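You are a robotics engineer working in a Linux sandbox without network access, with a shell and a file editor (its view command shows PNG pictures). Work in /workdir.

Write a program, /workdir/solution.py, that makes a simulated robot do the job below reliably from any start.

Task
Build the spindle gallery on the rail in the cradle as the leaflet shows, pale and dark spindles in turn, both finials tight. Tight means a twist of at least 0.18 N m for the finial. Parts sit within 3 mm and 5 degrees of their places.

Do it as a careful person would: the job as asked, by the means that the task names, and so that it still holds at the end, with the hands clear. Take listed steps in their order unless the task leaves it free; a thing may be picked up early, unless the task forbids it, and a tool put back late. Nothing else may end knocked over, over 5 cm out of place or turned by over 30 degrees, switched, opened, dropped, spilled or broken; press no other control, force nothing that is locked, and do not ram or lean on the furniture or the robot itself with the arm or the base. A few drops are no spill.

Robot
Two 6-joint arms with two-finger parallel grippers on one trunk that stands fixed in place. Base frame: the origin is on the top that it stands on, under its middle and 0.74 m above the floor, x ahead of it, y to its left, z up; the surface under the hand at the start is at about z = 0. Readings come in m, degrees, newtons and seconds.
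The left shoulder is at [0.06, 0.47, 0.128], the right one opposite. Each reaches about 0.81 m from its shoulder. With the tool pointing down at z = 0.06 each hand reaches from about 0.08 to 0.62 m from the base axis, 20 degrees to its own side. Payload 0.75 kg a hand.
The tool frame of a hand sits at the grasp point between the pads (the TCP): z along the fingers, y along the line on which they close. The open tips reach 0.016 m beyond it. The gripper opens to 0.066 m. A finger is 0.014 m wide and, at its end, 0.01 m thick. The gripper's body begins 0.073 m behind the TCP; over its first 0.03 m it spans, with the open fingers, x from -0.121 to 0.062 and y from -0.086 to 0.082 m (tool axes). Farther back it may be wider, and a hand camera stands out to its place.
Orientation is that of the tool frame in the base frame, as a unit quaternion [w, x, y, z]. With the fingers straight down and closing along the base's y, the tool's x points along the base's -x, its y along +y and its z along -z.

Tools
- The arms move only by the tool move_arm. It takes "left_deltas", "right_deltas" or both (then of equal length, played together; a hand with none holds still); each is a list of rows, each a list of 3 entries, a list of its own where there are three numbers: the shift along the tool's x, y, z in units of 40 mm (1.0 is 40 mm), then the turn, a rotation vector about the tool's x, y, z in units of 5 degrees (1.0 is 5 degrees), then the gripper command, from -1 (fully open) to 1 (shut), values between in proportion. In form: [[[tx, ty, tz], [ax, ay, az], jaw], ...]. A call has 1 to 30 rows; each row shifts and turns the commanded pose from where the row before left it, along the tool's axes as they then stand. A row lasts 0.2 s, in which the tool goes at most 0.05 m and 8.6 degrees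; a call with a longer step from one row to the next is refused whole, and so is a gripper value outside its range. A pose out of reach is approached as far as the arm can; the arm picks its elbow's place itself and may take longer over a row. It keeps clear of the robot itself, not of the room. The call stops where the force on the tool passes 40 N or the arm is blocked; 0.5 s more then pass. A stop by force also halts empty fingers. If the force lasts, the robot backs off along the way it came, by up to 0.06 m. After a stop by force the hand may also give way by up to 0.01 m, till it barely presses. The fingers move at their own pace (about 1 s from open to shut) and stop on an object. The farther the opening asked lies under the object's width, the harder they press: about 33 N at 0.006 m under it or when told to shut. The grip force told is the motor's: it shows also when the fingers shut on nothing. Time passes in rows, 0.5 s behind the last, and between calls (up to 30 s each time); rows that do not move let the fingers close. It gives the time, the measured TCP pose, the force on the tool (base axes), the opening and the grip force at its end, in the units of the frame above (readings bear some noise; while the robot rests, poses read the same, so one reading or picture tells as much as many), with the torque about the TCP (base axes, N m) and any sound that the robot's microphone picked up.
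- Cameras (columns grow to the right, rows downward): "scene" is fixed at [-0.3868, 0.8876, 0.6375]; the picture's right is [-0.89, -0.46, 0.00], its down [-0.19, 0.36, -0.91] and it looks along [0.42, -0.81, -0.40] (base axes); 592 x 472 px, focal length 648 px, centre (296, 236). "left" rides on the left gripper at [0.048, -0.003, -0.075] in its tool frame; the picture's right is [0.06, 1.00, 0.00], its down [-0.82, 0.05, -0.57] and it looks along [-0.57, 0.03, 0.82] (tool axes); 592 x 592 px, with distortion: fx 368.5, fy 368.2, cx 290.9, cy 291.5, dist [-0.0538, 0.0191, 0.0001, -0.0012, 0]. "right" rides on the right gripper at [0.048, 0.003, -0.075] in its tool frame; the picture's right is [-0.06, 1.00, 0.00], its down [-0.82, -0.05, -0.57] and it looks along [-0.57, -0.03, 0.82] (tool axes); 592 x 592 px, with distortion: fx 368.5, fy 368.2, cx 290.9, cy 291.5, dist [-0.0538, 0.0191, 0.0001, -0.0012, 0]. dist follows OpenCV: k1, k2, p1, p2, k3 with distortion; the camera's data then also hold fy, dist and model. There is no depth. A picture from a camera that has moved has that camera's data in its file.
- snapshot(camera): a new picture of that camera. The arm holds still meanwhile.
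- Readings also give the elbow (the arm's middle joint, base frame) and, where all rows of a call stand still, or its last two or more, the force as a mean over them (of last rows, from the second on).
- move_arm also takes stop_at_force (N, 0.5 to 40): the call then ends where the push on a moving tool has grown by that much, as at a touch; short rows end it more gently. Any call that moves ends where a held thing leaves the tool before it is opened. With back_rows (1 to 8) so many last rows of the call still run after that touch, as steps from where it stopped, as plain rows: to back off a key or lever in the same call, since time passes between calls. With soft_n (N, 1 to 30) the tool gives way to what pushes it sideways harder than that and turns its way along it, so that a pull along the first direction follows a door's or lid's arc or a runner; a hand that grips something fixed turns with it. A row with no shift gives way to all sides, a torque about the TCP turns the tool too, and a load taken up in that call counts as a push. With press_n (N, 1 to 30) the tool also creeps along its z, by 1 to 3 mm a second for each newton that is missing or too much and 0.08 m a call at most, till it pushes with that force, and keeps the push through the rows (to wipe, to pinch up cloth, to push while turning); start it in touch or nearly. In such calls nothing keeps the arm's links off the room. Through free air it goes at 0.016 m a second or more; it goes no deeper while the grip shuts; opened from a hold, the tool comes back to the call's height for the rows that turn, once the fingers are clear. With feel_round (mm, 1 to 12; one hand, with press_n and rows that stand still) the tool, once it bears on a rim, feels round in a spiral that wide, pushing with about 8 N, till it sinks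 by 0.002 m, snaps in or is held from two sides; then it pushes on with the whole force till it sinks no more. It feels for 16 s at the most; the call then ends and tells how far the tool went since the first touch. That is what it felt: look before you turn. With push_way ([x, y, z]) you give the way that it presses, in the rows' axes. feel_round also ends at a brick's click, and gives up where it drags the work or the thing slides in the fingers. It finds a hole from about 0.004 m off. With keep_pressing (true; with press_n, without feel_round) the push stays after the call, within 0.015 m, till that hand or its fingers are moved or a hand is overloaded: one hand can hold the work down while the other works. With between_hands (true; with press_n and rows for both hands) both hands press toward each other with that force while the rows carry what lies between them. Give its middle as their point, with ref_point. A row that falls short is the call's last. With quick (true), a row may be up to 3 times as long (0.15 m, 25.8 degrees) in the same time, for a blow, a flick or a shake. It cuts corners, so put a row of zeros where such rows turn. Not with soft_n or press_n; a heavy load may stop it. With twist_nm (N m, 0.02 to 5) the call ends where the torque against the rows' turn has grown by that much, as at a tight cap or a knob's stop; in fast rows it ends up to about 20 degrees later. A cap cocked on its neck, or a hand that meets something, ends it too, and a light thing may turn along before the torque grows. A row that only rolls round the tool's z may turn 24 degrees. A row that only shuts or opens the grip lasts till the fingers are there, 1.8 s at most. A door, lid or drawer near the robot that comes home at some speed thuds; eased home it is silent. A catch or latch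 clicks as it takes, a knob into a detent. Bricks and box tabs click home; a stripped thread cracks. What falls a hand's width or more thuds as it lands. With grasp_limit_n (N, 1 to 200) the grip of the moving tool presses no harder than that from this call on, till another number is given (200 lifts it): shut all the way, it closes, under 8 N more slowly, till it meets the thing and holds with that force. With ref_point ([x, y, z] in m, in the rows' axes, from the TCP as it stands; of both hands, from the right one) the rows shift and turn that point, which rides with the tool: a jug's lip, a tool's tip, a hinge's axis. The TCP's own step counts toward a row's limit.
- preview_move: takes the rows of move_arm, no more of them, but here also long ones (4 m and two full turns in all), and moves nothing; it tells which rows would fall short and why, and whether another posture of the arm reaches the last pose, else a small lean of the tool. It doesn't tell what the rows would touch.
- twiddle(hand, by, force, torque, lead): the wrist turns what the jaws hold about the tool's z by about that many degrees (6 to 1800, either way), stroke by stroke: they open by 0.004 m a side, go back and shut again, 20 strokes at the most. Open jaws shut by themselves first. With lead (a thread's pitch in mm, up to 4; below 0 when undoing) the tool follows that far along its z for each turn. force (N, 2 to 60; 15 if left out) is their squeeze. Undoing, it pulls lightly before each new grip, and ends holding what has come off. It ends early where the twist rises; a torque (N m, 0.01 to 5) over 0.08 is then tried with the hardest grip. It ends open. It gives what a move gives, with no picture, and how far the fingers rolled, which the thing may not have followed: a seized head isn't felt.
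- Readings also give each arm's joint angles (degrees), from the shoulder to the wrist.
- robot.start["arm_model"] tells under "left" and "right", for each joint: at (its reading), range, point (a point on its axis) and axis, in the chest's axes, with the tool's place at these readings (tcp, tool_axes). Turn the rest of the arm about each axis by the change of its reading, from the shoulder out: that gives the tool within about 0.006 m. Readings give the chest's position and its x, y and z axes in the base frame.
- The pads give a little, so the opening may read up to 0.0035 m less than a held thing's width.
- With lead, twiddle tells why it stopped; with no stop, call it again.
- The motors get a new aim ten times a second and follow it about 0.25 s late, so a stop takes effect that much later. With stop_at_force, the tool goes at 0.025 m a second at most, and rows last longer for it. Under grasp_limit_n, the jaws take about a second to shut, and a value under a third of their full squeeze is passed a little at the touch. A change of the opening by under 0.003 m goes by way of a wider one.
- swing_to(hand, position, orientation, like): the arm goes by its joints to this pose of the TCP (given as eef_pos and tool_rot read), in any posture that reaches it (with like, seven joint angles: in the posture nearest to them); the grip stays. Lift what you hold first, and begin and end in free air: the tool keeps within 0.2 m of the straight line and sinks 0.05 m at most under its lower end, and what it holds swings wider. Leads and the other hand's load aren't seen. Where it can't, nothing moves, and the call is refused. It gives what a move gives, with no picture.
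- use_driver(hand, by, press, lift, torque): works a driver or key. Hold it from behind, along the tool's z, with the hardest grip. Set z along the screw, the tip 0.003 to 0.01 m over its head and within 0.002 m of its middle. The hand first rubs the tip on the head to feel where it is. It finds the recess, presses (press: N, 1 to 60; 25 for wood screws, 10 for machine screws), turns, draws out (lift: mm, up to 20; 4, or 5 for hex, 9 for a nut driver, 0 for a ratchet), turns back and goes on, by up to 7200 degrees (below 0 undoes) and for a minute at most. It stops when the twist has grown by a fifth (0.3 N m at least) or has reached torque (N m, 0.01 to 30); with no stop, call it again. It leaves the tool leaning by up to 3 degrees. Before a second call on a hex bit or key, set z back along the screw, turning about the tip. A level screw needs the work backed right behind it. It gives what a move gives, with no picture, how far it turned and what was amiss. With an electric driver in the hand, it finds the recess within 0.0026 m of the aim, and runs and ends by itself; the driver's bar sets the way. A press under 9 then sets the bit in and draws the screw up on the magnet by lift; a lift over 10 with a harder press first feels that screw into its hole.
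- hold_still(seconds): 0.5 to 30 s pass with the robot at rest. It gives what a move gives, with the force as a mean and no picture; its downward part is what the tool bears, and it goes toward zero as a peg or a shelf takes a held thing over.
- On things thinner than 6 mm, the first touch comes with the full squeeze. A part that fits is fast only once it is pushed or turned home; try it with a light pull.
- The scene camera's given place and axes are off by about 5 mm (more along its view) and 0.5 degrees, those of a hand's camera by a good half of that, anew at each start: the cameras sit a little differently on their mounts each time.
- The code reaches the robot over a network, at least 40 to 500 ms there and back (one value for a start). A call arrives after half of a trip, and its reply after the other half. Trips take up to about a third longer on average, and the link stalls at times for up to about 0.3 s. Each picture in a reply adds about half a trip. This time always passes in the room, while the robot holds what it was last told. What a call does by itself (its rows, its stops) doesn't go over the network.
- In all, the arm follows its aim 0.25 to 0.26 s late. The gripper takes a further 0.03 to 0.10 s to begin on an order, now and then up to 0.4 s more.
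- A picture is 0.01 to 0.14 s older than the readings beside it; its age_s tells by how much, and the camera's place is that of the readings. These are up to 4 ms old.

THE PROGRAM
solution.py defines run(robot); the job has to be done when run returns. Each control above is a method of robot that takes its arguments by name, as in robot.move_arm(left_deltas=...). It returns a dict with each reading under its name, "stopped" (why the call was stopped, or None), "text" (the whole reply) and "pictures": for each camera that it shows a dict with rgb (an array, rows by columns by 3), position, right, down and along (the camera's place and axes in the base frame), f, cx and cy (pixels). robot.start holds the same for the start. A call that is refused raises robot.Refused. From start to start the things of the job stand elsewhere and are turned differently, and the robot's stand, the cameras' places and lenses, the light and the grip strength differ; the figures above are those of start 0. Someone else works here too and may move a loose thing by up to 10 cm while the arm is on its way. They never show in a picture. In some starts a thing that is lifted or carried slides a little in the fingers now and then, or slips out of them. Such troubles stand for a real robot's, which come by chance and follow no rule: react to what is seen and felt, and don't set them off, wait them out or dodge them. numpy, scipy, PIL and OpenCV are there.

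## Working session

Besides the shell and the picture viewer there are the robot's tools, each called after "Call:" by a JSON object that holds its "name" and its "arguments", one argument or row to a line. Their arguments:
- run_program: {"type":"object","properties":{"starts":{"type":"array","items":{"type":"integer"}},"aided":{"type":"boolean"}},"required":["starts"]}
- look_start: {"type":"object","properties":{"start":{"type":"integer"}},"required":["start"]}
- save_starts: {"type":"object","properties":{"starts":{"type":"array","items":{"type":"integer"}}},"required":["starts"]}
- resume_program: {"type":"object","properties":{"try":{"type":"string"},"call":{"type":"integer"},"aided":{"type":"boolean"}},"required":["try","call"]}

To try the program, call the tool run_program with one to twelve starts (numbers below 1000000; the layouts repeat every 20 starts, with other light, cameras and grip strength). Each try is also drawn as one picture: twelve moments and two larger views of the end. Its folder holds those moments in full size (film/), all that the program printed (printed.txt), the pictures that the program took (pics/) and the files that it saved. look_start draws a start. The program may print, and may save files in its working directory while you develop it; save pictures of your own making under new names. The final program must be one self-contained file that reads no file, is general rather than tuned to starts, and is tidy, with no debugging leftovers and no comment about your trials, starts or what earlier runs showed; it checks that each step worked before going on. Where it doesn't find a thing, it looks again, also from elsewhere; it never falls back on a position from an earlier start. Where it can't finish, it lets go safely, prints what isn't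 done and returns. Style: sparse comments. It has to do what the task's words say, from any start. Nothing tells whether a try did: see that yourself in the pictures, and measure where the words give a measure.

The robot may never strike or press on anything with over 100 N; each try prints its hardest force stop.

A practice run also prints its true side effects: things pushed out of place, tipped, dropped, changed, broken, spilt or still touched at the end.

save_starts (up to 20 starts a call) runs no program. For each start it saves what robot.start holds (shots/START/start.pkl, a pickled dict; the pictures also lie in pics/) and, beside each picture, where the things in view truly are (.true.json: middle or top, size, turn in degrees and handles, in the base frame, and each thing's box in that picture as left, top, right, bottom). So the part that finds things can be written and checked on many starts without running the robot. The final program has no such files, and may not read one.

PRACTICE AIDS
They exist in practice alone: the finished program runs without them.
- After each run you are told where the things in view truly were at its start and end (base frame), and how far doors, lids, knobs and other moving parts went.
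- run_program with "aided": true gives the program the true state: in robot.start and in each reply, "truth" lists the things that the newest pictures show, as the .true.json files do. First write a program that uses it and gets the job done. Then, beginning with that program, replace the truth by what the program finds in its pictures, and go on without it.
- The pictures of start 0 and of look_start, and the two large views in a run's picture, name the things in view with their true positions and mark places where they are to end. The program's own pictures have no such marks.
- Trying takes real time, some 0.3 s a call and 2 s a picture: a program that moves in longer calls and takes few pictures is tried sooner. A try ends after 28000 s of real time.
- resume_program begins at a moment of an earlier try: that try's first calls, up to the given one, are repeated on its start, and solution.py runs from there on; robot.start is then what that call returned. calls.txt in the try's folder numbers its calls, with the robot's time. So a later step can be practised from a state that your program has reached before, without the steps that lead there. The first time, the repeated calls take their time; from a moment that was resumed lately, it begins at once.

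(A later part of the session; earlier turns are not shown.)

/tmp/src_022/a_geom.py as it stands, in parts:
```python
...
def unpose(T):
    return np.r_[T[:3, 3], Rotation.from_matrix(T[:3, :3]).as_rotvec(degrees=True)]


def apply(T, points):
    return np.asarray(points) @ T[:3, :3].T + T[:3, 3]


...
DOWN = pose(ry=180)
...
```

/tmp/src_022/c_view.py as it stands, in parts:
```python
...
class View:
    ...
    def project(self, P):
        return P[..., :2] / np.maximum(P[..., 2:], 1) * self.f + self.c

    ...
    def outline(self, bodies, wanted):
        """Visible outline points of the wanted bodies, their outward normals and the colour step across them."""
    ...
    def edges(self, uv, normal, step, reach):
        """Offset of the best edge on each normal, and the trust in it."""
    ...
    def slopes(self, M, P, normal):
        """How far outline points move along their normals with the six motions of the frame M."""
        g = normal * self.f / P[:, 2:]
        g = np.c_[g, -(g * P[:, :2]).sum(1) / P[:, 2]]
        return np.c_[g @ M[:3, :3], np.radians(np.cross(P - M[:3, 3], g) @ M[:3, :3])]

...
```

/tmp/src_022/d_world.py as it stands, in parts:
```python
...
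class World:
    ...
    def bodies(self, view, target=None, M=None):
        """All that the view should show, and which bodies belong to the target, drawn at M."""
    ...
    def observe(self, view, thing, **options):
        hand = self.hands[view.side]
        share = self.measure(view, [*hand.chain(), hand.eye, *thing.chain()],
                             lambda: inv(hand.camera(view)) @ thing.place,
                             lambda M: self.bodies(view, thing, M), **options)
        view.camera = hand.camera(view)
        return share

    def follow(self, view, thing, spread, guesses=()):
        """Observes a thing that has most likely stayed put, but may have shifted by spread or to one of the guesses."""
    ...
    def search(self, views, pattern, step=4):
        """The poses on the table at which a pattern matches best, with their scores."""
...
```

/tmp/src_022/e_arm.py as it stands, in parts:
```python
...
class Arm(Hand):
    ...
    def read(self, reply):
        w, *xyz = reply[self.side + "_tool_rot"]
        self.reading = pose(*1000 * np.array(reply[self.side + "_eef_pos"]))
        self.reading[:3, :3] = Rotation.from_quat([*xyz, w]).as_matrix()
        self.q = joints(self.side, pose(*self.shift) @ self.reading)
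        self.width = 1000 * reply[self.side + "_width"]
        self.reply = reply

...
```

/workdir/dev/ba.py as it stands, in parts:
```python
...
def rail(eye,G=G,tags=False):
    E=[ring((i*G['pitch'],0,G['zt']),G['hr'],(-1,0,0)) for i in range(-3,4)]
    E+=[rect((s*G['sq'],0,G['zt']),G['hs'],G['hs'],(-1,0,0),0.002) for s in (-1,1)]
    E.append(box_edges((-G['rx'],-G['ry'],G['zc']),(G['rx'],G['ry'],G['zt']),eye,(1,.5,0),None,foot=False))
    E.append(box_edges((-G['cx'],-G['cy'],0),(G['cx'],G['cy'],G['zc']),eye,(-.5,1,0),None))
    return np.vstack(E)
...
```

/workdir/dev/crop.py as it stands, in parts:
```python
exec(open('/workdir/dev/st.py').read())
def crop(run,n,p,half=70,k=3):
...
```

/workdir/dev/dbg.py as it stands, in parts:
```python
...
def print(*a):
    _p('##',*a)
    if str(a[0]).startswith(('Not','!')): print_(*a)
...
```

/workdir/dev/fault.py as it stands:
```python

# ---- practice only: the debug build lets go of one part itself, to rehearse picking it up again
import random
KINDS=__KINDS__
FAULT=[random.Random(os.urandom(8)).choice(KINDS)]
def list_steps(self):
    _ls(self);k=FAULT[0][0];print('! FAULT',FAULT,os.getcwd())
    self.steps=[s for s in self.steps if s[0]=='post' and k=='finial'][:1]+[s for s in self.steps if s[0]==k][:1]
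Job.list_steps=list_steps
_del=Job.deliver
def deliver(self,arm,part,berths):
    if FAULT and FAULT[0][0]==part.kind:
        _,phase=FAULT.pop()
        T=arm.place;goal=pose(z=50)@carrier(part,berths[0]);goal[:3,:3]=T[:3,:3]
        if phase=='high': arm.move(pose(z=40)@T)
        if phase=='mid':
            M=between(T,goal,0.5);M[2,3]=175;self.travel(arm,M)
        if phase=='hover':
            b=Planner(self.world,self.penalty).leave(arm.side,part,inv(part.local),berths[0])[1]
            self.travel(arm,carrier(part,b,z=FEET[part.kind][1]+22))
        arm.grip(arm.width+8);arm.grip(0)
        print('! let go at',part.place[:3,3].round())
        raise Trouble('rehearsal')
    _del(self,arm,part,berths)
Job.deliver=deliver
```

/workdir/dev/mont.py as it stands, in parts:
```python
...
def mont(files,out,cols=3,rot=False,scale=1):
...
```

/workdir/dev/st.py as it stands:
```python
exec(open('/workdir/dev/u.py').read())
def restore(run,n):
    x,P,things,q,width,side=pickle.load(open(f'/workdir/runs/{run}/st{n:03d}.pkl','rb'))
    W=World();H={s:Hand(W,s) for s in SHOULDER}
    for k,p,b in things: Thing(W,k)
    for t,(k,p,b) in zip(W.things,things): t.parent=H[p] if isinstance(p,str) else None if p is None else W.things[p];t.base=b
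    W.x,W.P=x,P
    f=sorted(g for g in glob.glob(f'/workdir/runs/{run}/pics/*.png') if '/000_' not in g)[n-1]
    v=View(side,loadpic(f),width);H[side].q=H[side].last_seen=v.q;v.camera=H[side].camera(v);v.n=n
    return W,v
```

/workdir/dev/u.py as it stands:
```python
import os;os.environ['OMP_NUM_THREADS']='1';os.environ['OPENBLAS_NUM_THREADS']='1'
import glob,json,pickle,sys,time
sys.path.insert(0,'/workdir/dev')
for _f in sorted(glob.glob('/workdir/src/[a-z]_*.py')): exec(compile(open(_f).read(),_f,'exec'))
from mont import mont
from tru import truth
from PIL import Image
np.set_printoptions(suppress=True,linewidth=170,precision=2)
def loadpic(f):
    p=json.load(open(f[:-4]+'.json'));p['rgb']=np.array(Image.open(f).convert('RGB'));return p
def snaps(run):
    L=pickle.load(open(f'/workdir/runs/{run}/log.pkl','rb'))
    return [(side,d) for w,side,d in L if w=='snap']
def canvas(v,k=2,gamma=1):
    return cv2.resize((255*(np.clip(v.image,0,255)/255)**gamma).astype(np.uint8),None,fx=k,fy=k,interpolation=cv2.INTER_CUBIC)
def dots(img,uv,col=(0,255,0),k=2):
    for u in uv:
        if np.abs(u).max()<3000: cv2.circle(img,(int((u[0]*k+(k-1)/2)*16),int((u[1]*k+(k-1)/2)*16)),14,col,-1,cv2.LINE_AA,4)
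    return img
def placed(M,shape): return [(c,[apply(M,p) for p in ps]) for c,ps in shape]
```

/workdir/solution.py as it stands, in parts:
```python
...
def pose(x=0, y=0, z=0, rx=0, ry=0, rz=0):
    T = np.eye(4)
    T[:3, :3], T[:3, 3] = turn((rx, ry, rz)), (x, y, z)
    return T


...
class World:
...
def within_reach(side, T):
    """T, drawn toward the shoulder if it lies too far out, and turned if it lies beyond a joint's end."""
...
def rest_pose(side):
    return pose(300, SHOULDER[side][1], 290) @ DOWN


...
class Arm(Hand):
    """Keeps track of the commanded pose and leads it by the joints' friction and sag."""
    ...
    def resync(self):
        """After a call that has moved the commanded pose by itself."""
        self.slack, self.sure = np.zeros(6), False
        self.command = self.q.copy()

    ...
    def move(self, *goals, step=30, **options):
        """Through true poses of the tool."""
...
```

View /tmp/a.png

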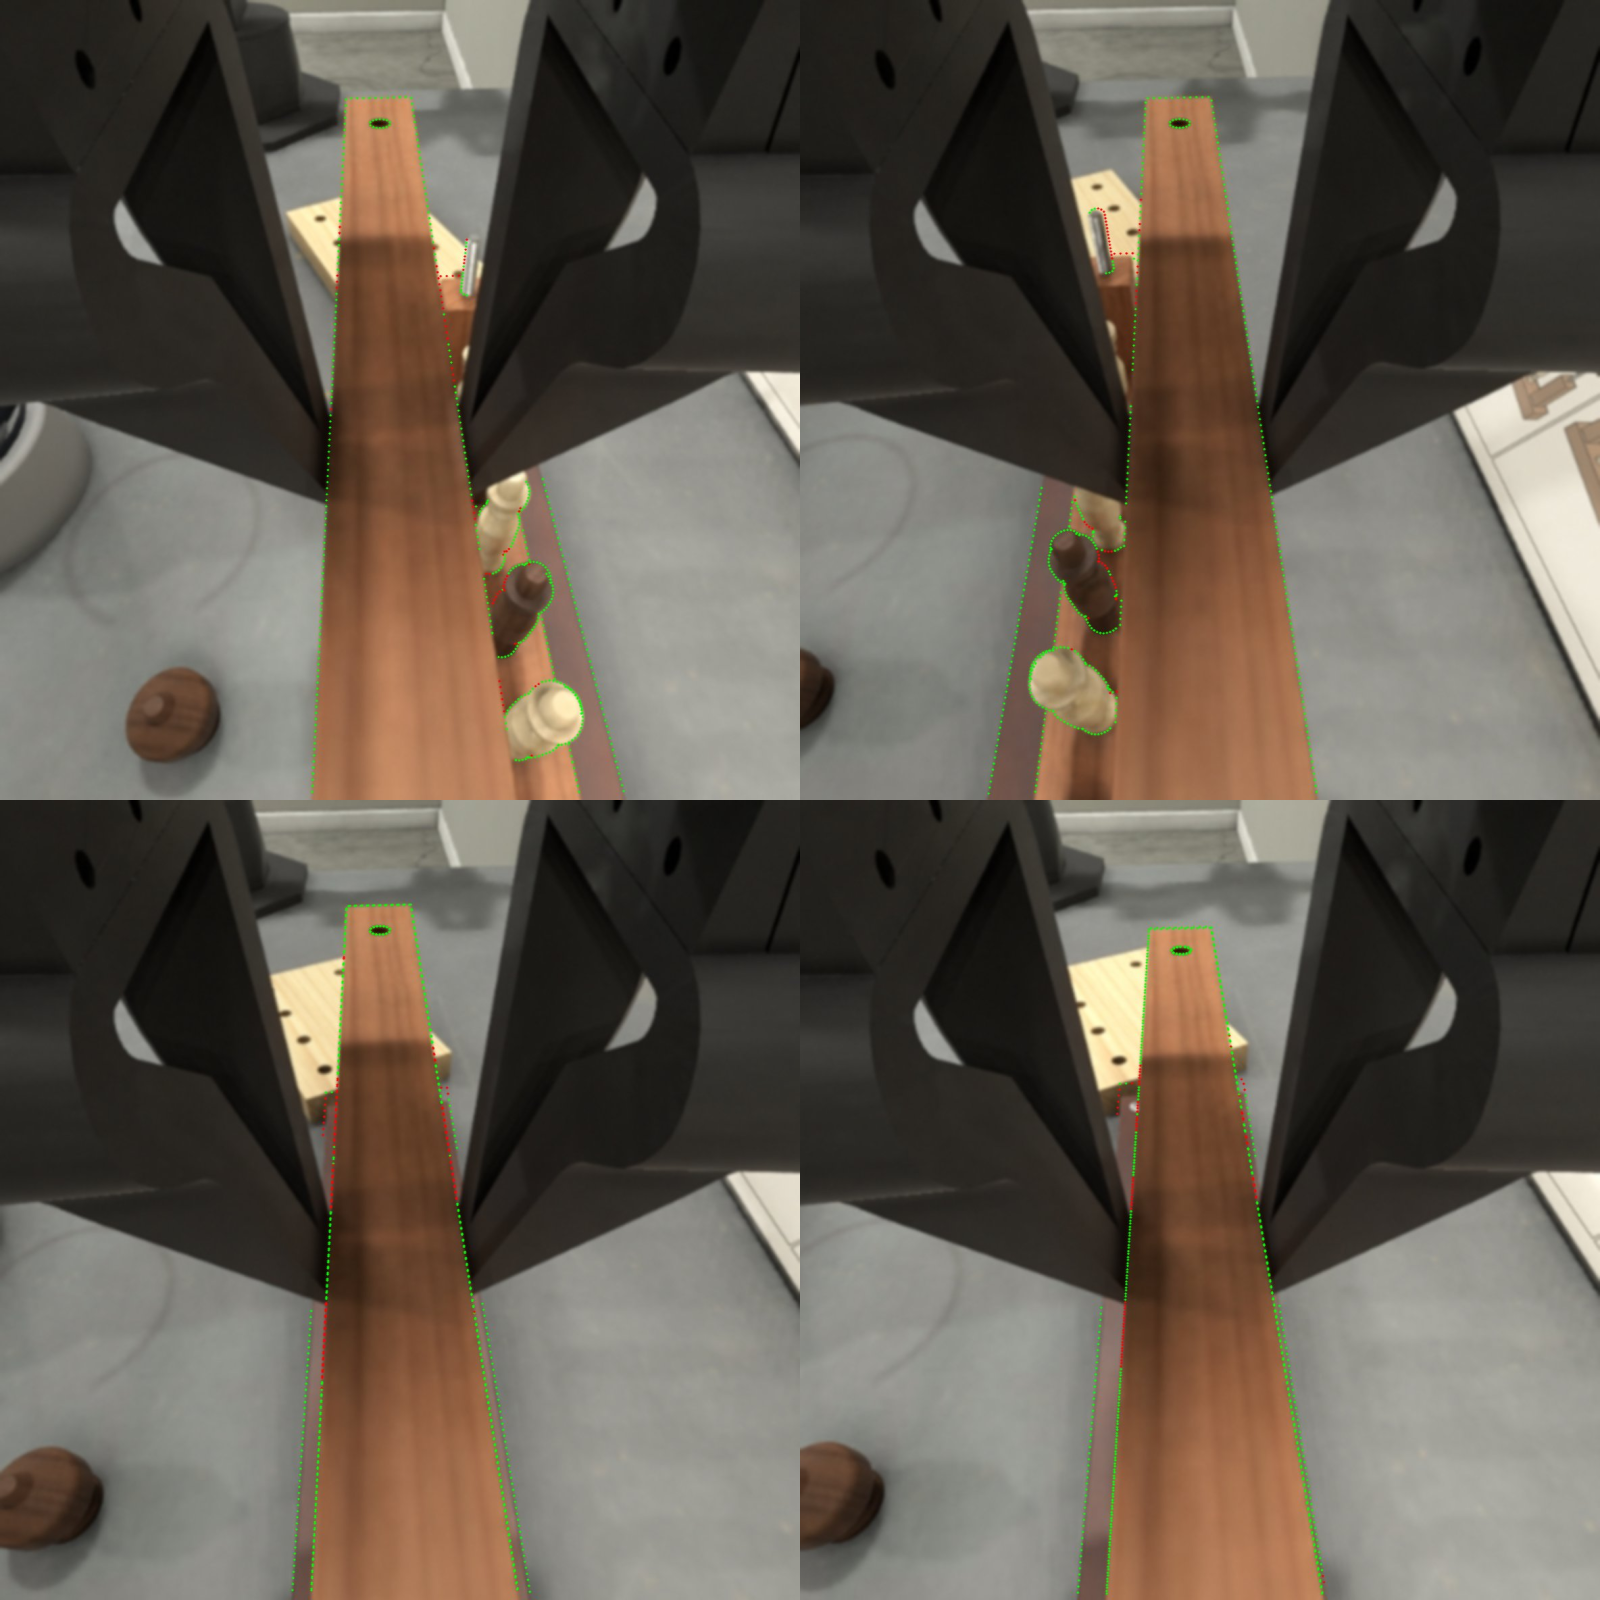

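```bash
cd /workdir && cat > dev/tr.py <<'E'
import sys,re,glob,ast
for r in sys.argv[1:]:
  for d in sorted(glob.glob(f'runs/{r}_*')):
    t=open(d+'/dbg.txt').read()
    if '## top rail' not in t: continue
    t=t[t.index('## top rail'):];t=t.split('## finial')[0];head=t.split('\n')[0][12:].split('[')[0]
    L=[(m[1],ast.literal_eval(m[2])) for m in re.finditer(r'##   (hover|pushed|pressed) (\[\[.*\]\])',t)]
    L=[l for l in L if len(l[1])==2];out=[]
    for a,b in zip(L,L[1:]):
        if b[0]=='pushed': out.append('h(%.1f %.1f %.1f)'%(a[1][0][0],a[1][0][1],a[1][1][1]))
        if b[0]!='hover': out.append(b[0][1]+'(%.1f %.1f %.1f z%.0f,%.0f)'%(b[1][0][0],b[1][0][1],b[1][1][1],b[1][0][2],b[1][1][2]))
    print(d[5:8],d.split('start')[1],head,' '.join(out))
E
python dev/tr.py 018 022 | cut -c1-900
```

```text
018 112 right 0.7 lean 0  h(-0.0 0.4 0.5) u(0.1 0.8 1.2 z19,19) h(0.1 0.8 1.2) u(1.3 0.6 0.8 z-1,-1)
018 113 right 4.0 lean 0  h(-0.3 0.2 0.7) u(-0.7 0.2 0.4 z21,20) h(-0.7 0.2 0.4) u(0.5 -0.5 -0.3 z-1,-1)
018 115 right 2.1 lean 0  h(0.3 0.8 0.6) u(0.4 -0.2 -0.6 z19,18) h(0.4 -0.2 -0.6) u(1.7 -1.3 -1.0 z-1,-2)
018 116 right 0.8 lean 0  h(-0.6 -1.0 0.4) u(0.5 0.2 0.3 z19,21) h(0.5 0.2 0.3) u(0.5 0.4 0.1 z-0,-1)
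018 117 left 2.8 lean 10  h(0.6 -0.2 -0.5) u(1.3 -0.7 -0.3 z20,20) h(1.3 -0.7 -0.3) u(1.6 0.2 -0.4 z-0,-1)
018 118 right 2.1 lean 0  h(-0.3 0.6 0.1) u(1.0 0.3 0.7 z15,15) h(1.0 0.3 0.7) u(1.4 -0.2 -0.2 z-1,-1)
018 119 left 7.5 lean 10  h(0.4 -0.2 0.2) u(0.0 0.2 -0.4 z17,19) h(0.0 0.2 -0.4) u(0.9 0.4 -0.1 z-0,-1)
018 126 right 0.5 lean 0  h(-0.2 -0.2 -0.1) u(0.9 -1.6 -1.3 z20,21) h(-0.0 0.0 0.3) u(0.9 0.0 0.3 z-1,-1)
018 131 right 0.5 lean 0  h(-0.0 -0.2 -0.3) u(0.2 0.6 0.1 z19,19) h(0.2 0.6 0.1) u(0.9 0.5 0.1 z-1,-1)
022 112 right 0.7 lean 0  h(-0.2 -0.2 0.2) u(-0.5 -0.3 0.2 z26,15) h(0.3 0.4 0.5) u(0.6 0.3 -0.1 z19,20) h(0.6 0.3 -0.1) u(1.6 0.2 -0.4 z-1,-1)
022 114 left 1.5 lean 0  h(1.1 0.8 1.7) u(0.5 0.9 0.9 z20,22) h(0.5 0.9 0.9) u(-0.2 0.0 -0.6 z0,-0)
022 116 right 0.9 lean 0  h(0.5 -0.5 -0.5) u(-0.1 0.3 -0.5 z18,18) h(-0.1 0.3 -0.5) u(1.5 -0.2 0.3 z-1,-1)
022 120 right 3.5 lean 5  h(-2.9 0.1 -0.7) u(1.1 -0.6 -1.9 z27,24) r(1.9 -1.2 -2.4 z28,24) h(0.8 -0.4 -0.9) u(0.8 -0.1 0.4 z27,23) r(1.2 -0.8 1.2 z27,24) h(2.2 0.4 -0.0) u(0.2 -0.0 -0.1 z28,23) r(0.1 -2.2 -2.5 z28,9) h(0.4 -0.7 -0.6) u(-11.7 -1.1 -0.9 z28,25) r(-10.4 -1.6 -1.5 z27,25) h(-1.4 2.3 1.4) u(2.8 -0.8 -0.4 z27,26) r(4.1 -1.8 -1.4 z18,25) h(0.2 -1.4 -1.2) u(-11.4 -0.7 -1.8 z29,25) r(-10.0 -1.7 -2.5 z27,24) h(4.6 1.9 3.2) u(5.2 -1.0 -0.7 z15,25) h(-3.9 -0.3 -0.4) u(-3.0 -0.3 -0.9 z18,18) h(-0.3 -0.6 -0.5) u(-0.1 -1.2 -0.7 z10,6) r(-0.0 -1.2 -1.0 z10,6) h(1.5 -1.1 -1.1) u(-0.1 -0.4 -0.5 z10,7) r(0.6 -0.8 -0.1 z10,6) h(2.6 -0.6 -0.2) u(0.7 -0.7 -0.8 z11,7) r(1.6 -1.1 -1.6 z10,7) h(-0.1 0.8 1.6) u(0.1 -1.4 -0.5 z10,7) r(0.1 -1.4 -0.6 z10,7) h(2.1 0.9 1.0) u(1.8 -0.5 -1.2 z10,7) r(1.3 -1.6 -2.1 z11,7) h(2.4 -2.8 -3.3) u(2.8 -4.0 -3.7 z19,24) r(4.2 -5.3 -4.2 z19,25) h(6.4 -0.5 -1.2) u
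022 121 right 3.9 lean 5  h(-0.0 -0.1 -0.4) u(0.9 0.3 1.0 z19,18) h(0.9 0.3 1.0) u(2.2 -0.5 0.1 z0,-2)
022 123 right 8.7 lean 5  h(0.5 0.0 -0.4) u(0.6 1.3 2.3 z18,18) h(-0.1 -1.0 -0.7) u(1.4 -0.2 0.3 z-1,-1)
022 124 right 0.7 lean 0  h(0.1 0.2 -0.4) u(-0.4 0.1 -1.0 z17,16) h(-0.4 0.1 -1.0) u(1.8 -0.1 -2.0 z1,10) r(1.2 0.0 -2.1 z-1,-0)
022 125 right 1.0 lean 0  h(-0.2 -0.3 -0.4) u(-0.6 0.1 0.3 z18,18) h(-0.6 0.1 0.3) u(0.9 0.1 0.7 z-1,-1)
022 127 left 1.9 lean 0  h(0.1 0.6 -0.5) u(1.3 0.5 0.7 z19,19) h(1.3 0.5 0.7) u(0.9 0.1 0.3 z-0,-0)
022 128 right 3.3 lean 5  h(-0.1 0.2 0.5) u(-0.1 0.3 0.8 z16,15) h(-0.1 0.3 0.8) u(1.6 0.7 0.3 z-1,-1)
022 129 left 0.6 lean 0  h(0.7 -0.2 -0.4) u(-1.3 1.2 1.1 z17,17) h(0.6 0.3 -0.2) u(-0.9 -0.9 -0.7 z-1,-0)
022 130 left 9.0 lean 30  h(-0.5 0.5 1.5) u(-1.2 -2.0 -1.7 z29,25) r(0.4 -1.5 -3.4 z25,25) h(0.3 0.4 0.1) u(0.6 -1.5 -1.7 z13,11) h(1.5 0.8 0.6) u(2.4 -0.8 0.1 z-2,-2)
```

```bash
cd /workdir && cat > dev/tb.py <<'E'
exec(open('/workdir/dev/st.py').read())
import re
for d in sorted(glob.glob('runs/022_*')):
    run=d[5:];t=open(d+'/dbg.txt').read();t=t[t.index('## top rail'):].split('## finial')[0]
    ns=[int(m) for m in re.findall(r'^look (\d+)',t,re.M)]
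    held=[int(m) for m in re.findall(r'fit (\d+) top rail held',t)]
    # the in-hand pose as given by the pick, and as measured
    W,v=restore(run,held[0]);top=W.things[4];a=unpose(inv(DOWN)@top.local)
    W,v=restore(run,held[-1]);top=W.things[4];b=unpose(inv(DOWN)@top.local)
    W,v=restore(run,held[1]);top=W.things[4];c=unpose(inv(DOWN)@top.local)
    W,v=restore(run,held[4]);top=W.things[4];e=unpose(inv(DOWN)@top.local)
    m=re.search(r'confirm top rail (\S+) (.*)',t)
    print(run[-3:],v.side[0],'pick',a[[0,2,4]],'first',(c-a)[[0,2,4]],'5th',(e-a)[[0,2,4]],'last',(b-a)[[0,2,4]],m and m[2])
E
python dev/tb.py
```

```text
112 r pick [  0.73 -11.71   0.08] first [ 0.23 -0.13  0.07] 5th [ 0.22 -0.02  0.11] last [ 0.13 -1.45  2.81] [ 0.  -0.  -0.6  0.  -0.1 -0.1]
114 l pick [  0.04 -12.04   0.15] first [0.15 0.07 0.1 ] 5th [0.16 0.07 0.17] last [ 0.1  -0.    0.04] [ 0.  -0.1 -0.4  0.  -0.1  0. ]
116 r pick [ 1.97 -9.87 -0.35] first [0.29 0.01 0.18] 5th [0.54 0.11 0.26] last [ 0.47 -0.02  0.18] [ 0.   0.  -0.7 -0.  -0.1  0.1]
120 r pick [  0.24 -11.67   0.06] first [-0.23  1.48 -0.01] 5th [-0.01  1.69  0.1 ] last [ 0.02  4.93 12.94] [ 0.  -0.1 -0.4  0.  -0.1 -0. ]
121 r pick [ -0.85 -12.11   0.01] first [0.69 0.58 0.1 ] 5th [1.37 0.62 0.15] last [1.57 0.73 0.29] [ 0.   0.  -0.5  0.   0.   0.1]
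123 r pick [-40.31 -11.62  -0.15] first [-0.51  1.08  0.17] 5th [-0.27  1.1   0.21] last [-0.41  0.93  0.12] [ 0.  -0.  -0.8  0.  -0.2  0. ]
124 r pick [ -0.98 -16.4    0.19] first [0.26 0.67 0.06] 5th [0.54 0.74 0.14] last [ 0.66 -1.62 -1.69] [-0.   0.1 -0.3 -0.  -0.  -0.1]
125 r pick [ -0.62 -12.15  -0.29] first [-0.23  0.21  0.03] 5th [0.2  0.42 0.19] last [0.04 0.21 0.08] [ 0.   0.1 -0.9 -0.  -0.2  0.1]
127 l pick [-0.97 -9.15 -0.33] first [ 0.6  -0.14  0.22] 5th [ 0.72 -0.84  0.39] last [ 0.72 -1.4   0.2 ] [ 0.   0.1 -0.6 -0.  -0.2  0. ]
128 r pick [  0.11 -10.25  -0.13] first [0.47 0.95 0.13] 5th [0.77 1.02 0.2 ] last [0.84 0.8  0.1 ] [ 0.   0.1 -0.6 -0.  -0.2 -0. ]
129 l pick [  0.35 -11.34  -0.14] first [-0.19  0.09  0.2 ] 5th [-0.18  0.12  0.26] last [-0.61 -0.24  0.03] [-0.  -0.2 -0.5  0.  -0.1  0. ]
130 l pick [ -0.66 -12.62  29.9 ] first [ 0.13 -0.25  0.19] 5th [ 0.25 -0.33  0.2 ] last [ 0.42 -0.3   0.66] [ 0.  -0.  -0.1 -0.  -0.   0.1]
```

```bash
cd /workdir && cat > /tmp/z.py <<'E'
exec(open('/workdir/dev/st.py').read())
ims=[]
for n in (115,116,120):
    W,v=restore('022_start120',n);rail=W.things[0];W.follow(v,W.things[4],(2.5,.5,3,.7,4,.5))
    M=inv(v.camera)@rail.place
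    P,N,st=v.outline(*W.bodies(v,rail,M));uv=v.project(P)
    k=6;im=dots(canvas(v,k,0.7),uv,k=k)
    c=v.project(apply(M,[[-172,0,17]]))[0]*k if (M@[-172,0,0,1])[2]>(M@[172,0,0,1])[2] else v.project(apply(M,[[172,0,17]]))[0]*k
    ims.append(im[int(c[1])-300:int(c[1])+250,int(c[0])-280:int(c[0])+280][::-1,::-1].copy())
    s=W.observe(v,rail);print(n,s)
mont(ims,'/tmp/a.png',3)
E
python /tmp/z.py; grep -h "fit .* rail  " runs/022_start*/dbg.txt runs/018_start*/dbg.txt | grep -v top | python -c "
import sys,re
import collections
C=collections.Counter()
for l in sys.stdin:
    m=re.search(r'rail  (\S+) \[(.*?)\] (\d+) step \[(.*?)\] sd \[(.*?)\]',l)
    n=int(m[3]);x=abs(float(m[4].split()[0]));C[min(n//75,4),0 if x<2 else 1 if x<4 else 2 if x<8 else 3,m[1]=='0.0']+=1
for k in sorted(C):print(k,C[k])
"
```

```text
115 0.0
116 0.907563025210084
120 0.9514563106796117
(0, 0, False) 103
(0, 1, False) 2
(0, 2, False) 3
(0, 3, False) 1
(0, 3, True) 9
(1, 0, False) 132
(1, 1, False) 4
(1, 2, False) 1
(1, 3, False) 1
(1, 3, True) 2
(2, 0, False) 100
(2, 1, False) 9
(2, 2, False) 5
(2, 3, False) 2
(3, 0, False) 523
(3, 1, False) 29
(3, 2, False) 15
(3, 3, False) 5
(4, 0, False) 1636
(4, 1, False) 35
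(4, 2, False) 47
(4, 3, False) 34
```

View /tmp/a.png

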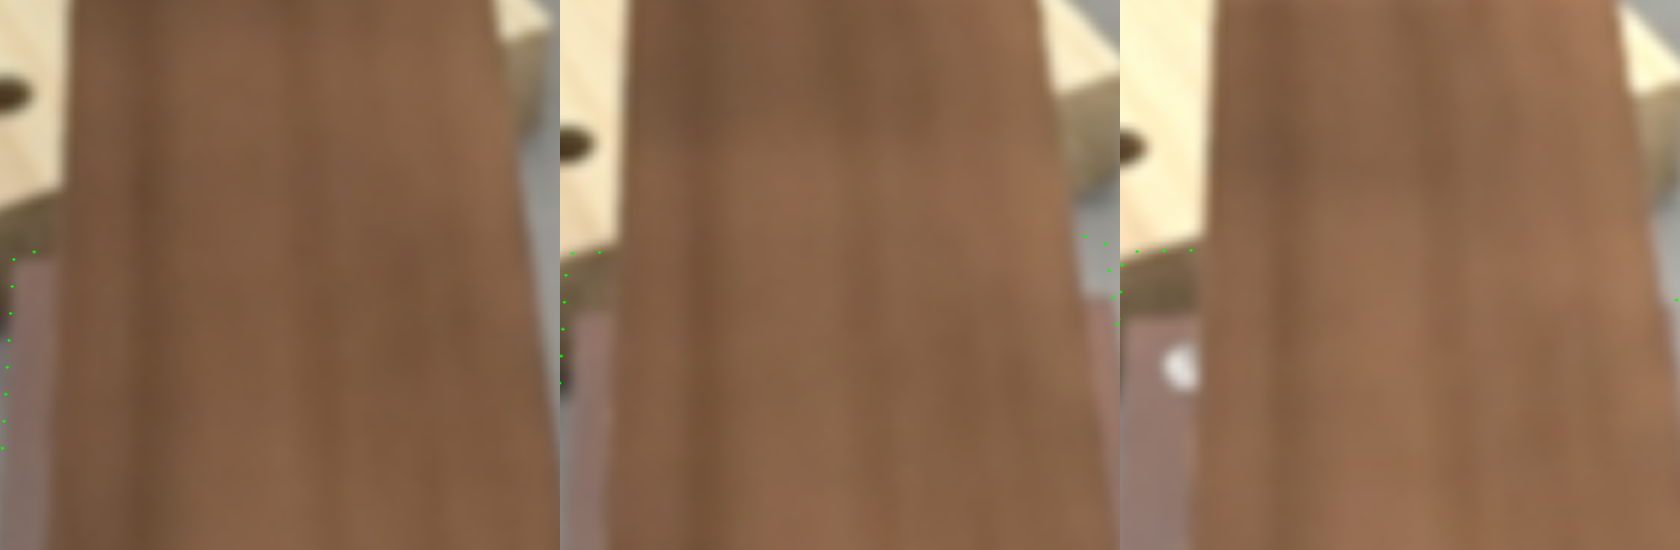

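```bash
cd /workdir && python - <<'E'
import re,glob
for f in sorted(glob.glob('runs/018_*/dbg.txt')+glob.glob('runs/022_*/dbg.txt')):
    out=[]
    for l in open(f):
        m=re.search(r'fit (\d+) rail  (\S+) \[(.*?)\] (\d+) step \[(.*?)\] sd \[(.*?)\]',l)
        if m and int(m[4])<225 and abs(float(m[5].split()[0]))>3: out.append(f"{m[1]}:n{m[4]} s{m[2]} x{m[5].split()[0]}")
    if out: print(f[5:17],' | '.join(out)[:400])
E
```

```text
018_start117 6:n219 s0.91 x4.26
018_start131 133:n215 s0.89 x-5.79
022_start114 166:n203 s0.97 x-5.52
022_start120 115:n58 s0.0 x10.72 | 115:n72 s0.86 x7.89 | 125:n56 s0.0 x10.81 | 125:n55 s0.89 x5.84 | 135:n55 s0.0 x9.87 | 135:n54 s0.91 x5.19 | 147:n54 s0.0 x9.93 | 148:n55 s0.91 x11.38 | 155:n101 s0.94 x-3.15 | 163:n52 s0.0 x9.18 | 167:n55 s0.0 x15.09 | 167:n87 s0.94 x11.53 | 172:n52 s0.0 x9.66 | 177:n107 s0.0 x10.69 | 178:n52 s0.0 x14.1 | 181:n53 s0.0 x8.12 | 182:n93 s0.95 x4.6 | 183:n113 s0.93 x3.55 | 195:n
022_start123 8:n183 s0.98 x-16.67 | 1:n203 s1.0 x3.85
022_start124 15:n210 s0.97 x-7.77
022_start127 2:n157 s0.94 x3.65
022_start129 6:n168 s0.9 x12.55
022_start130 16:n215 s1.0 x-4.76
```

```bash
cd /workdir && cat > dev/res.py <<'E'
exec(open('/workdir/dev/st.py').read())
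import re,collections
R=collections.defaultdict(list)
for d in sorted(glob.glob('runs/022_*'))[:12]:
    run=d[5:];t=open(d+'/dbg.txt').read().split('## finial')[0]
    if run.endswith('120'): continue
    ns=[int(m[1]) for m in re.finditer(r'fit (\d+) rail  (\S+) \[.*?\] (\d+)',t) if int(m[3])>280 and m[2]!='None' and float(m[2])>.8]
    for n in ns[8::3]:
        W,v=restore(run,n);rail=W.things[0]
        if not rail.known: continue
        for th in W.things:
            if th.held: W.follow(v,th,(2.5,.5,3,.7,4,.5))
        W.observe(v,rail);M=inv(v.camera)@rail.place
        P,N,st=v.outline(*W.bodies(v,rail,M));uv=v.project(P);off,tr=v.edges(uv,N,st,3)
        L=apply(inv(M),P);cam=inv(M)[:3,3];J=v.slopes(M,P,N)
        for name,x,z in (('cradle',172,17.3),('cradle0',172,0),('rail',150,27),('post',139,83),('postin',117,83)):
            m=(abs(abs(L[:,0])-x)<.2)&(abs(L[:,2]-z)<.2)&(tr>.5)&(abs(J[:,0])>abs(J[:,1]))
            for s in (-1,1):
                k=m&(L[:,0]*s>0)
                if k.sum()>3: R[name,'far' if (x*s-cam[0])*s>0 else 'near'].append((np.median(off[k]),np.median(off[k]/J[k,0])*s))
        for name,y,z in (('cradle y',34.2,17.3),('cradle0 y',34.2,0),('rail y',17,27)):
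            m=(abs(abs(L[:,1])-y)<.1)&(abs(L[:,2]-z)<.1)&(tr>.5)&(abs(J[:,1])>abs(J[:,0]))
            if m.sum()>5: R[name,''].append((np.median(off[m]),np.median(off[m]/J[m,1]*np.sign(L[m,1]))))
for k,v in sorted(R.items()): print(k,len(v),np.median(v,0),np.std(v,0))
E
python dev/res.py
```

```text
('cradle', 'far') 105 [0.32 0.44] [0.56 0.8 ]
('cradle', 'near') 9 [-0.26 -0.08] [0.27 0.07]
('cradle y', '') 174 [-0. -0.] [0.23 0.1 ]
('cradle0', 'near') 5 [-1.87 -0.53] [0.44 0.12]
('cradle0 y', '') 8 [0.36 0.13] [0.51 0.19]
('post', 'far') 1 [-1.48 -2.32] [0. 0.]
('rail', 'far') 8 [-0.13 -0.12] [0.81 0.51]
('rail', 'near') 11 [-0.23 -0.08] [1.04 0.34]
('rail y', '') 171 [-0.08 -0.03] [0.23 0.09]
```

```bash
cd /workdir && awk '/## post/{c++} c>=2' runs/022_start114/dbg.txt | grep -v "fit\|^look" | awk '/hover/{exit} 1' | cut -c1-110 | head -90
```

```text
## post right 5.2 lean 0 [128.   0.  62.]
   send r 16  -> [ 177.6 -355.6  145. ] F [2.8, 3.3, 0.7] w 32.3 
   send r 1  -> [ 177.5 -357.   144.8] F [3.9, 2.7, 0.4] w 42.2 
## ! shifted 23 post rack  0.93 [-6.2  2.8 -0.  -0.  -0.   0.8]
   send r 4  -> [ 173.4 -363.6   99.7] F [-1.1, 0.8, 4.3] w 42.2 
   send r 2  -> [ 173.8 -362.3   76.6] F [0.5, -1.2, 2.8] w 42.2 
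   send r 1  -> [ 173.5 -362.5   72.8] F [0.1, -0.6, 3.6] w 42.2 
   send r 1  -> [ 173.4 -362.7   72.4] F [-0.9, -1.2, 3.0] w 42.2 
   send r 1  -> [ 173.4 -362.9   72.2] F [-0.9, -1.4, 2.9] w 42.2 
   send r 1  -> [ 178.5 -360.2   71.8] F [-2.3, -0.6, 1.1] w 42.2 
   send r 1  -> [ 179.2 -359.8   72. ] F [-1.0, -1.8, 2.5] w 42.2 
## ! Trouble: the hand does not get to the post
   send r 1  -> [ 178.9 -359.6   70.8] F [-1.6, -1.4, 0.2] w 52.0 
   send r 6  -> [ 178.2 -360.8  132.1] F [-0.2, 0.8, -4.6] w 52.0 
   send r 27  -> [ 162.5 -140.7  285.5] F [-1.9, -6.1, -4.8] w 52.0 
   send r 1  -> [ 162.  -139.9  285.7] F [-0.9, -3.2, -1.7] w 66.0 
## post right 10.1 lean 30 [128.   0.  62.]
   send r 18  -> [ 174.3 -355.2  141.6] F [0.0, 0.5, 2.6] w 66.0 
   send r 1  -> [ 174.5 -355.4  140.6] F [0.3, 1.1, 2.9] w 42.4 
   send r 4  -> [ 177.3 -359.3   96.6] F [-0.5, 1.0, 2.5] w 42.4 
   send r 2  -> [ 178.4 -360.5   82.8] F [0.0, 1.4, 2.6] w 42.4 
## ! Trouble: the right hand fell short
   send r 1  -> [ 178.5 -361.9   82.2] F [0.8, 2.0, 2.5] w 51.8 
   send r 6  -> [ 178.7 -362.5  149.3] F [-0.7, 0.8, -3.8] w 51.8 
   send r 18  -> [ 164.  -141.8  296.7] F [-1.6, -6.4, -4.8] w 51.8 
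   send r 1  -> [ 164.3 -141.1  296.7] F [-1.3, -5.1, -3.7] w 65.9 
## post right 9.2 lean 10 [128.   0.  62.]
   send r 18  -> [ 179.3 -366.3  147.1] F [-0.5, -0.5, 3.4] w 65.9 
   send r 1  -> [ 179.2 -366.3  145.8] F [-0.3, 0.4, 2.5] w 41.8 
   send r 4  -> [ 178.3 -366.   100.1] F [0.4, -0.4, 3.9] w 41.8 
   send r 2  -> [ 177.3 -366.4   86.5] F [0.2, 0.9, 2.6] w 41.8 
   send r 2  -> [ 180.1 -365.6   70.1] F [-0.7, 0.3, 3.8] w 41.8 
   send r 1  -> [ 179.6 -366.4   69.6] F [1.6, 3.1, -1.8] w 41.8 
   send r 1  -> [ 180.1 -365.3   69.1] F [1.3, 1.9, 1.6] w 41.8 
   send r 1  -> [ 177.3 -367.2   69.9] F [1.7, 0.6, -4.3] w 41.8 
   send r 1  -> [ 178.5 -366.3   70.2] F [-0.8, 0.1, 2.4] w 41.8 
## ! Trouble: the hand does not get to the post
   send r 1  -> [ 179.  -365.8   69.9] F [-0.5, 0.1, 3.3] w 51.8 
   send r 6  -> [ 177.5 -366.4  132.6] F [0.8, -0.2, -4.0] w 51.8 
   send r 18  -> [ 165.2 -141.8  291.3] F [-2.0, -5.7, -5.0] w 51.8 
   send r 1  -> [ 165.3 -141.1  291.5] F [-1.2, -4.1, -2.6] w 66.0 
## post right 9.4 lean 10 [128.   0.  62.]
   send r 43  -> [ 183.1 -368.2  144.7] F [-0.3, -0.5, 2.8] w 66.0 
   send r 1  -> [ 182.9 -368.4  142.5] F [-0.4, -0.5, 2.7] w 42.1 
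   send r 4  -> [ 178.5 -367.2   98.7] F [-0.3, 0.7, 4.2] w 42.1 
   send r 2  -> [ 177.9 -366.8   91.2] F [-0.2, -0.4, 3.6] w 42.1 
   send r 3  -> [ 178.  -364.5   69.9] F [0.1, -1.0, 3.6] w 42.1 
   send r 1  -> [ 178.9 -364.8   70.6] F [3.5, 2.1, -1.6] w 42.1 
   send r 1  -> [ 180.2 -364.6   69.2] F [1.3, 1.9, 1.9] w 42.1 
   send r 1  -> [ 176.5 -367.    69.8] F [2.0, 1.0, -4.8] w 42.1 
   send r 1  -> [ 177.9 -366.1   70.2] F [0.4, -0.3, 3.2] w 42.1 
## ! Trouble: the hand does not get to the post
   send r 1  -> [ 178.  -366.1   69.9] F [0.6, 0.0, 3.0] w 52.1 
   send r 6  -> [ 178.3 -364.4  132.5] F [0.5, 1.4, -4.4] w 52.1 
   send r 43  -> [ 167.3 -137.   290.7] F [-2.3, -6.2, -5.1] w 52.1 
   send r 1  -> [ 167.3 -136.8  290.8] F [-0.4, -2.9, -1.3] w 66.0 
## post right 12.5 lean 10 [128.   0.  62.]
   send r 12  -> [ 180.  -366.   143.3] F [0.7, -0.6, 1.6] w 66.0 
   send r 1  -> [ 180.2 -365.9  141.7] F [2.4, -0.1, 0.5] w 41.8 
   send r 4  -> [ 178.6 -363.    97.6] F [1.8, -0.4, 3.8] w 41.8 
   send r 2  -> [ 180.5 -362.    77. ] F [0.4, 0.6, 3.2] w 41.8 
   send r 1  -> [ 180.4 -362.    69.6] F [1.6, 0.0, 3.6] w 41.8 
   send r 1  -> [ 180.4 -362.8   68.7] F [-0.9, -0.2, -3.1] w 41.8 
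   send r 1  -> [ 181.5 -362.7   59.5] F [0.9, -0.8, 2.6] w 41.8 
   send r 2  -> [ 178.7 -363.5   70.9] F [0.0, 0.5, -4.7] w 41.8 
   send r 1  -> [ 180.9 -362.5   67.8] F [0.0, 0.5, 3.3] w 41.8 
   send r 1 {'grasp_limit_n': 200} -> [ 180.6 -362.6   66.2] F [1.4, 1.1, 3.5] w 21.2 
   send r 3  -> [ 180.1 -362.7   77.1] F [0.5, 0.6, -5.0] w 21.2 
   send r 3  -> [ 180.4 -363.5  107.9] F [-0.1, 0.7, -4.0] w 21.2 
   send r 16  -> [ 195.6 -159.   106.8] F [-0.3, 0.3, 1.5] w 21.2 
   send r 1  -> [ 194.8 -159.    98.2] F [3.6, 5.2, 0.4] w 21.2 
```

```bash
cd /workdir && cat > dev/e6.py <<'E'

def run(robot):
    W=World();arm=Arm(robot,W,'right');f=open('prev.txt','w')
    arm.move(pose(z=70)@arm.place,rest_pose('right'))
    T=pose(60+150*np.cos(1.3),-470+150*np.sin(1.3),60,rz=75)@DOWN
    arm.move(pose(z=200)@T,T)
    def go(d,n):
        r=robot.move_arm(right_deltas=[[[d/n/40,0,0],[0,0,0],-1]]*n);arm.read(r)
        print(d,(inv(T)@arm.place)[:3,3].round(1),[l for l in r['text'].split('\n') if 'reach' in l or 'commanded' in l],r['stopped'],file=f)
    go(0,1);go(50,5);go(-10,1);go(-10,1);go(-10,1);go(-20,2);go(0,1)
    T=pose(700,-400,150)@DOWN;T=within_reach('right',T);arm.resync()
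    arm.move(pose(z=150)@arm.place,T)
    go(0,1);go(-50,5);go(10,1);go(10,1);go(10,1);go(20,2)
E
cat src/[a-z]_*.py dev/e6.py > solution.py
```

```text
(no output)
```

Call:
{"name": "run_program", "arguments": {
  "starts": [1]
}}

```text
start 1: the program crashed; ended at 23 s after 10 calls; force stops 1, the hardest at 48 N; side effects: none; picture: runs/023_start1/film.png
truly, at the start (base frame, m): top rail middle [0.319, -0.037, 0.008], turned -91.0 degrees; pale spindle middle [0.203, 0.267, 0.047], turned -57.0 degrees; dark spindle middle [0.242, 0.207, 0.047], turned -57.0 degrees; pale spindle middle [0.222, 0.237, 0.047], turned -57.0 degrees; dark spindle middle [0.261, 0.177, 0.047], turned -57.0 degrees; pale spindle middle [0.289, 0.237, 0.047], turned -57.0 degrees; dark spindle middle [0.25, 0.298, 0.047], turned -57.0 degrees; pale spindle middle [0.269, 0.268, 0.047], turned -57.0 degrees; corner post middle [0.266, -0.328, 0.054], turned -94.0 degrees; corner post middle [0.261, -0.398, 0.054], turned -94.0 degrees; finial middle [0.351, -0.261, 0.018], turned -21.0 degrees; finial middle [0.38, -0.339, 0.018], turned 8.0 degrees; leaflet middle [0.492, -0.085, 0.133], turned -92.0 degrees; bottom rail middle [0.24, -0.088, 0.018], turned -90.0 degrees; spindle rack middle [0.255, 0.237, 0.01], turned -57.0 degrees; post rack middle [0.263, -0.363, 0.01], turned -94.0 degrees
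truly, at the end (base frame, m): top rail middle [0.319, -0.037, 0.008], turned -91.0 degrees; pale spindle middle [0.203, 0.267, 0.047], turned -57.0 degrees; dark spindle middle [0.242, 0.207, 0.047], turned -57.0 degrees; pale spindle middle [0.222, 0.237, 0.047], turned -57.0 degrees; dark spindle middle [0.261, 0.177, 0.047], turned -57.0 degrees; pale spindle middle [0.289, 0.237, 0.047], turned -57.0 degrees; dark spindle middle [0.25, 0.298, 0.047], turned -57.0 degrees; pale spindle middle [0.269, 0.268, 0.047], turned -57.0 degrees; corner post middle [0.266, -0.328, 0.054], turned -94.0 degrees; corner post middle [0.261, -0.398, 0.054], turned -94.0 degrees; finial middle [0.351, -0.261, 0.018], turned -21.0 degrees; finial middle [0.38, -0.339, 0.018], turned 8.0 degrees; spindle rack middle [0.255, 0.237, 0.01], turned -57.0 degrees; leaflet middle [0.492, -0.085, 0.133], turned -92.0 degrees; post rack middle [0.263, -0.363, 0.01], turned -94.0 degrees; bottom rail middle [0.24, -0.088, 0.018], turned -90.0 degrees
Traceback (most recent call last):
  File "solution.py", line 1565, in run
    arm.move(pose(z=150)@arm.place,T)
    ~~~~~~~~^^^^^^^^^^^^^^^^^^^^^^^^^
  File "solution.py", line 774, in move
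    done = self.send(commands, **options)
  File "solution.py", line 762, in send
    return all(self.play_rows(rows[i:i + 30], options) for i in range(0, len(rows), 30))
  File "solution.py", line 762, in <genexpr>
    return all(self.play_rows(rows[i:i + 30], options) for i in range(0, len(rows), 30))
               ~~~~~~~~~~~~~~^^^^^^^^^^^^^^^^^^^^^^^^^
  File "solution.py", line 741, in play_rows
    raise Trouble(self.reply["stopped"])
<run_path>.Trouble: stopped in row 25 (right hand): the force on the tool passed its limit at 48 N (the readings are from after the stop); the commanded pose is now the measured one
```

```bash
cd /workdir && cut -c1-330 runs/023_start1/prev.txt
```

```text
0 [-1.1  0.2  0.7] [] None
50 [28.  -1.2  2.8] ["right hand out of reach, approached as far as the arm can: row 4 (row 4: the arm would meet the robot's body; short by 0.01 m and 0.0 degrees)"] None
-10 [23.3 -1.5  4.7] [] None
-10 [13.4 -1.2  5.6] [] None
-10 [ 3.6 -0.5  6.3] [] None
-20 [-15.7  -1.2   6.6] [] None
0 [-16.8  -1.3   6.1] [] None
```

```bash
cd /workdir; ls; ls dev; wc -l src/*.py; cat b.sh f.sh; diff -r src /tmp/src_022 && echo same
```

```text
b.sh
dev
f.sh
lay.py
pics
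runs
shots
solution.py
src
start0
ba.py
ba2.py
crop.py
dbg.py
e1.py
e2.py
e3.py
e4.py
e5.py
e6.py
ed.py
fault.py
fing.py
g_old.py
k1.py
kin.py
ld.py
lib0.py
lib1.py
mont.py
mv.py
odd.py
pl.py
prev.py
res.py
rf.py
sc.py
st.py
sv.py
t.py
tb.py
tr.py
tru.py
u.py
v0.py
v1.py
   77 src/a_geom.py
   70 src/b_shapes.py
  196 src/c_view.py
  288 src/d_world.py
  172 src/e_arm.py
  199 src/f_plan.py
  551 src/g_job.py
 1553 total
cd /workdir; cat src/[a-z]_*.py > solution.py; [ "$1" = final ] || cat dev/dbg.py >> solution.py; python -m pyflakes solution.py 2>/dev/null; python -c "import ast;ast.parse(open('solution.py').read())"; wc -l solution.py
cd /workdir; sh b.sh; sed "s/__KINDS__/$1/" dev/fault.py >> solution.py; python -m pyflakes solution.py
same
```

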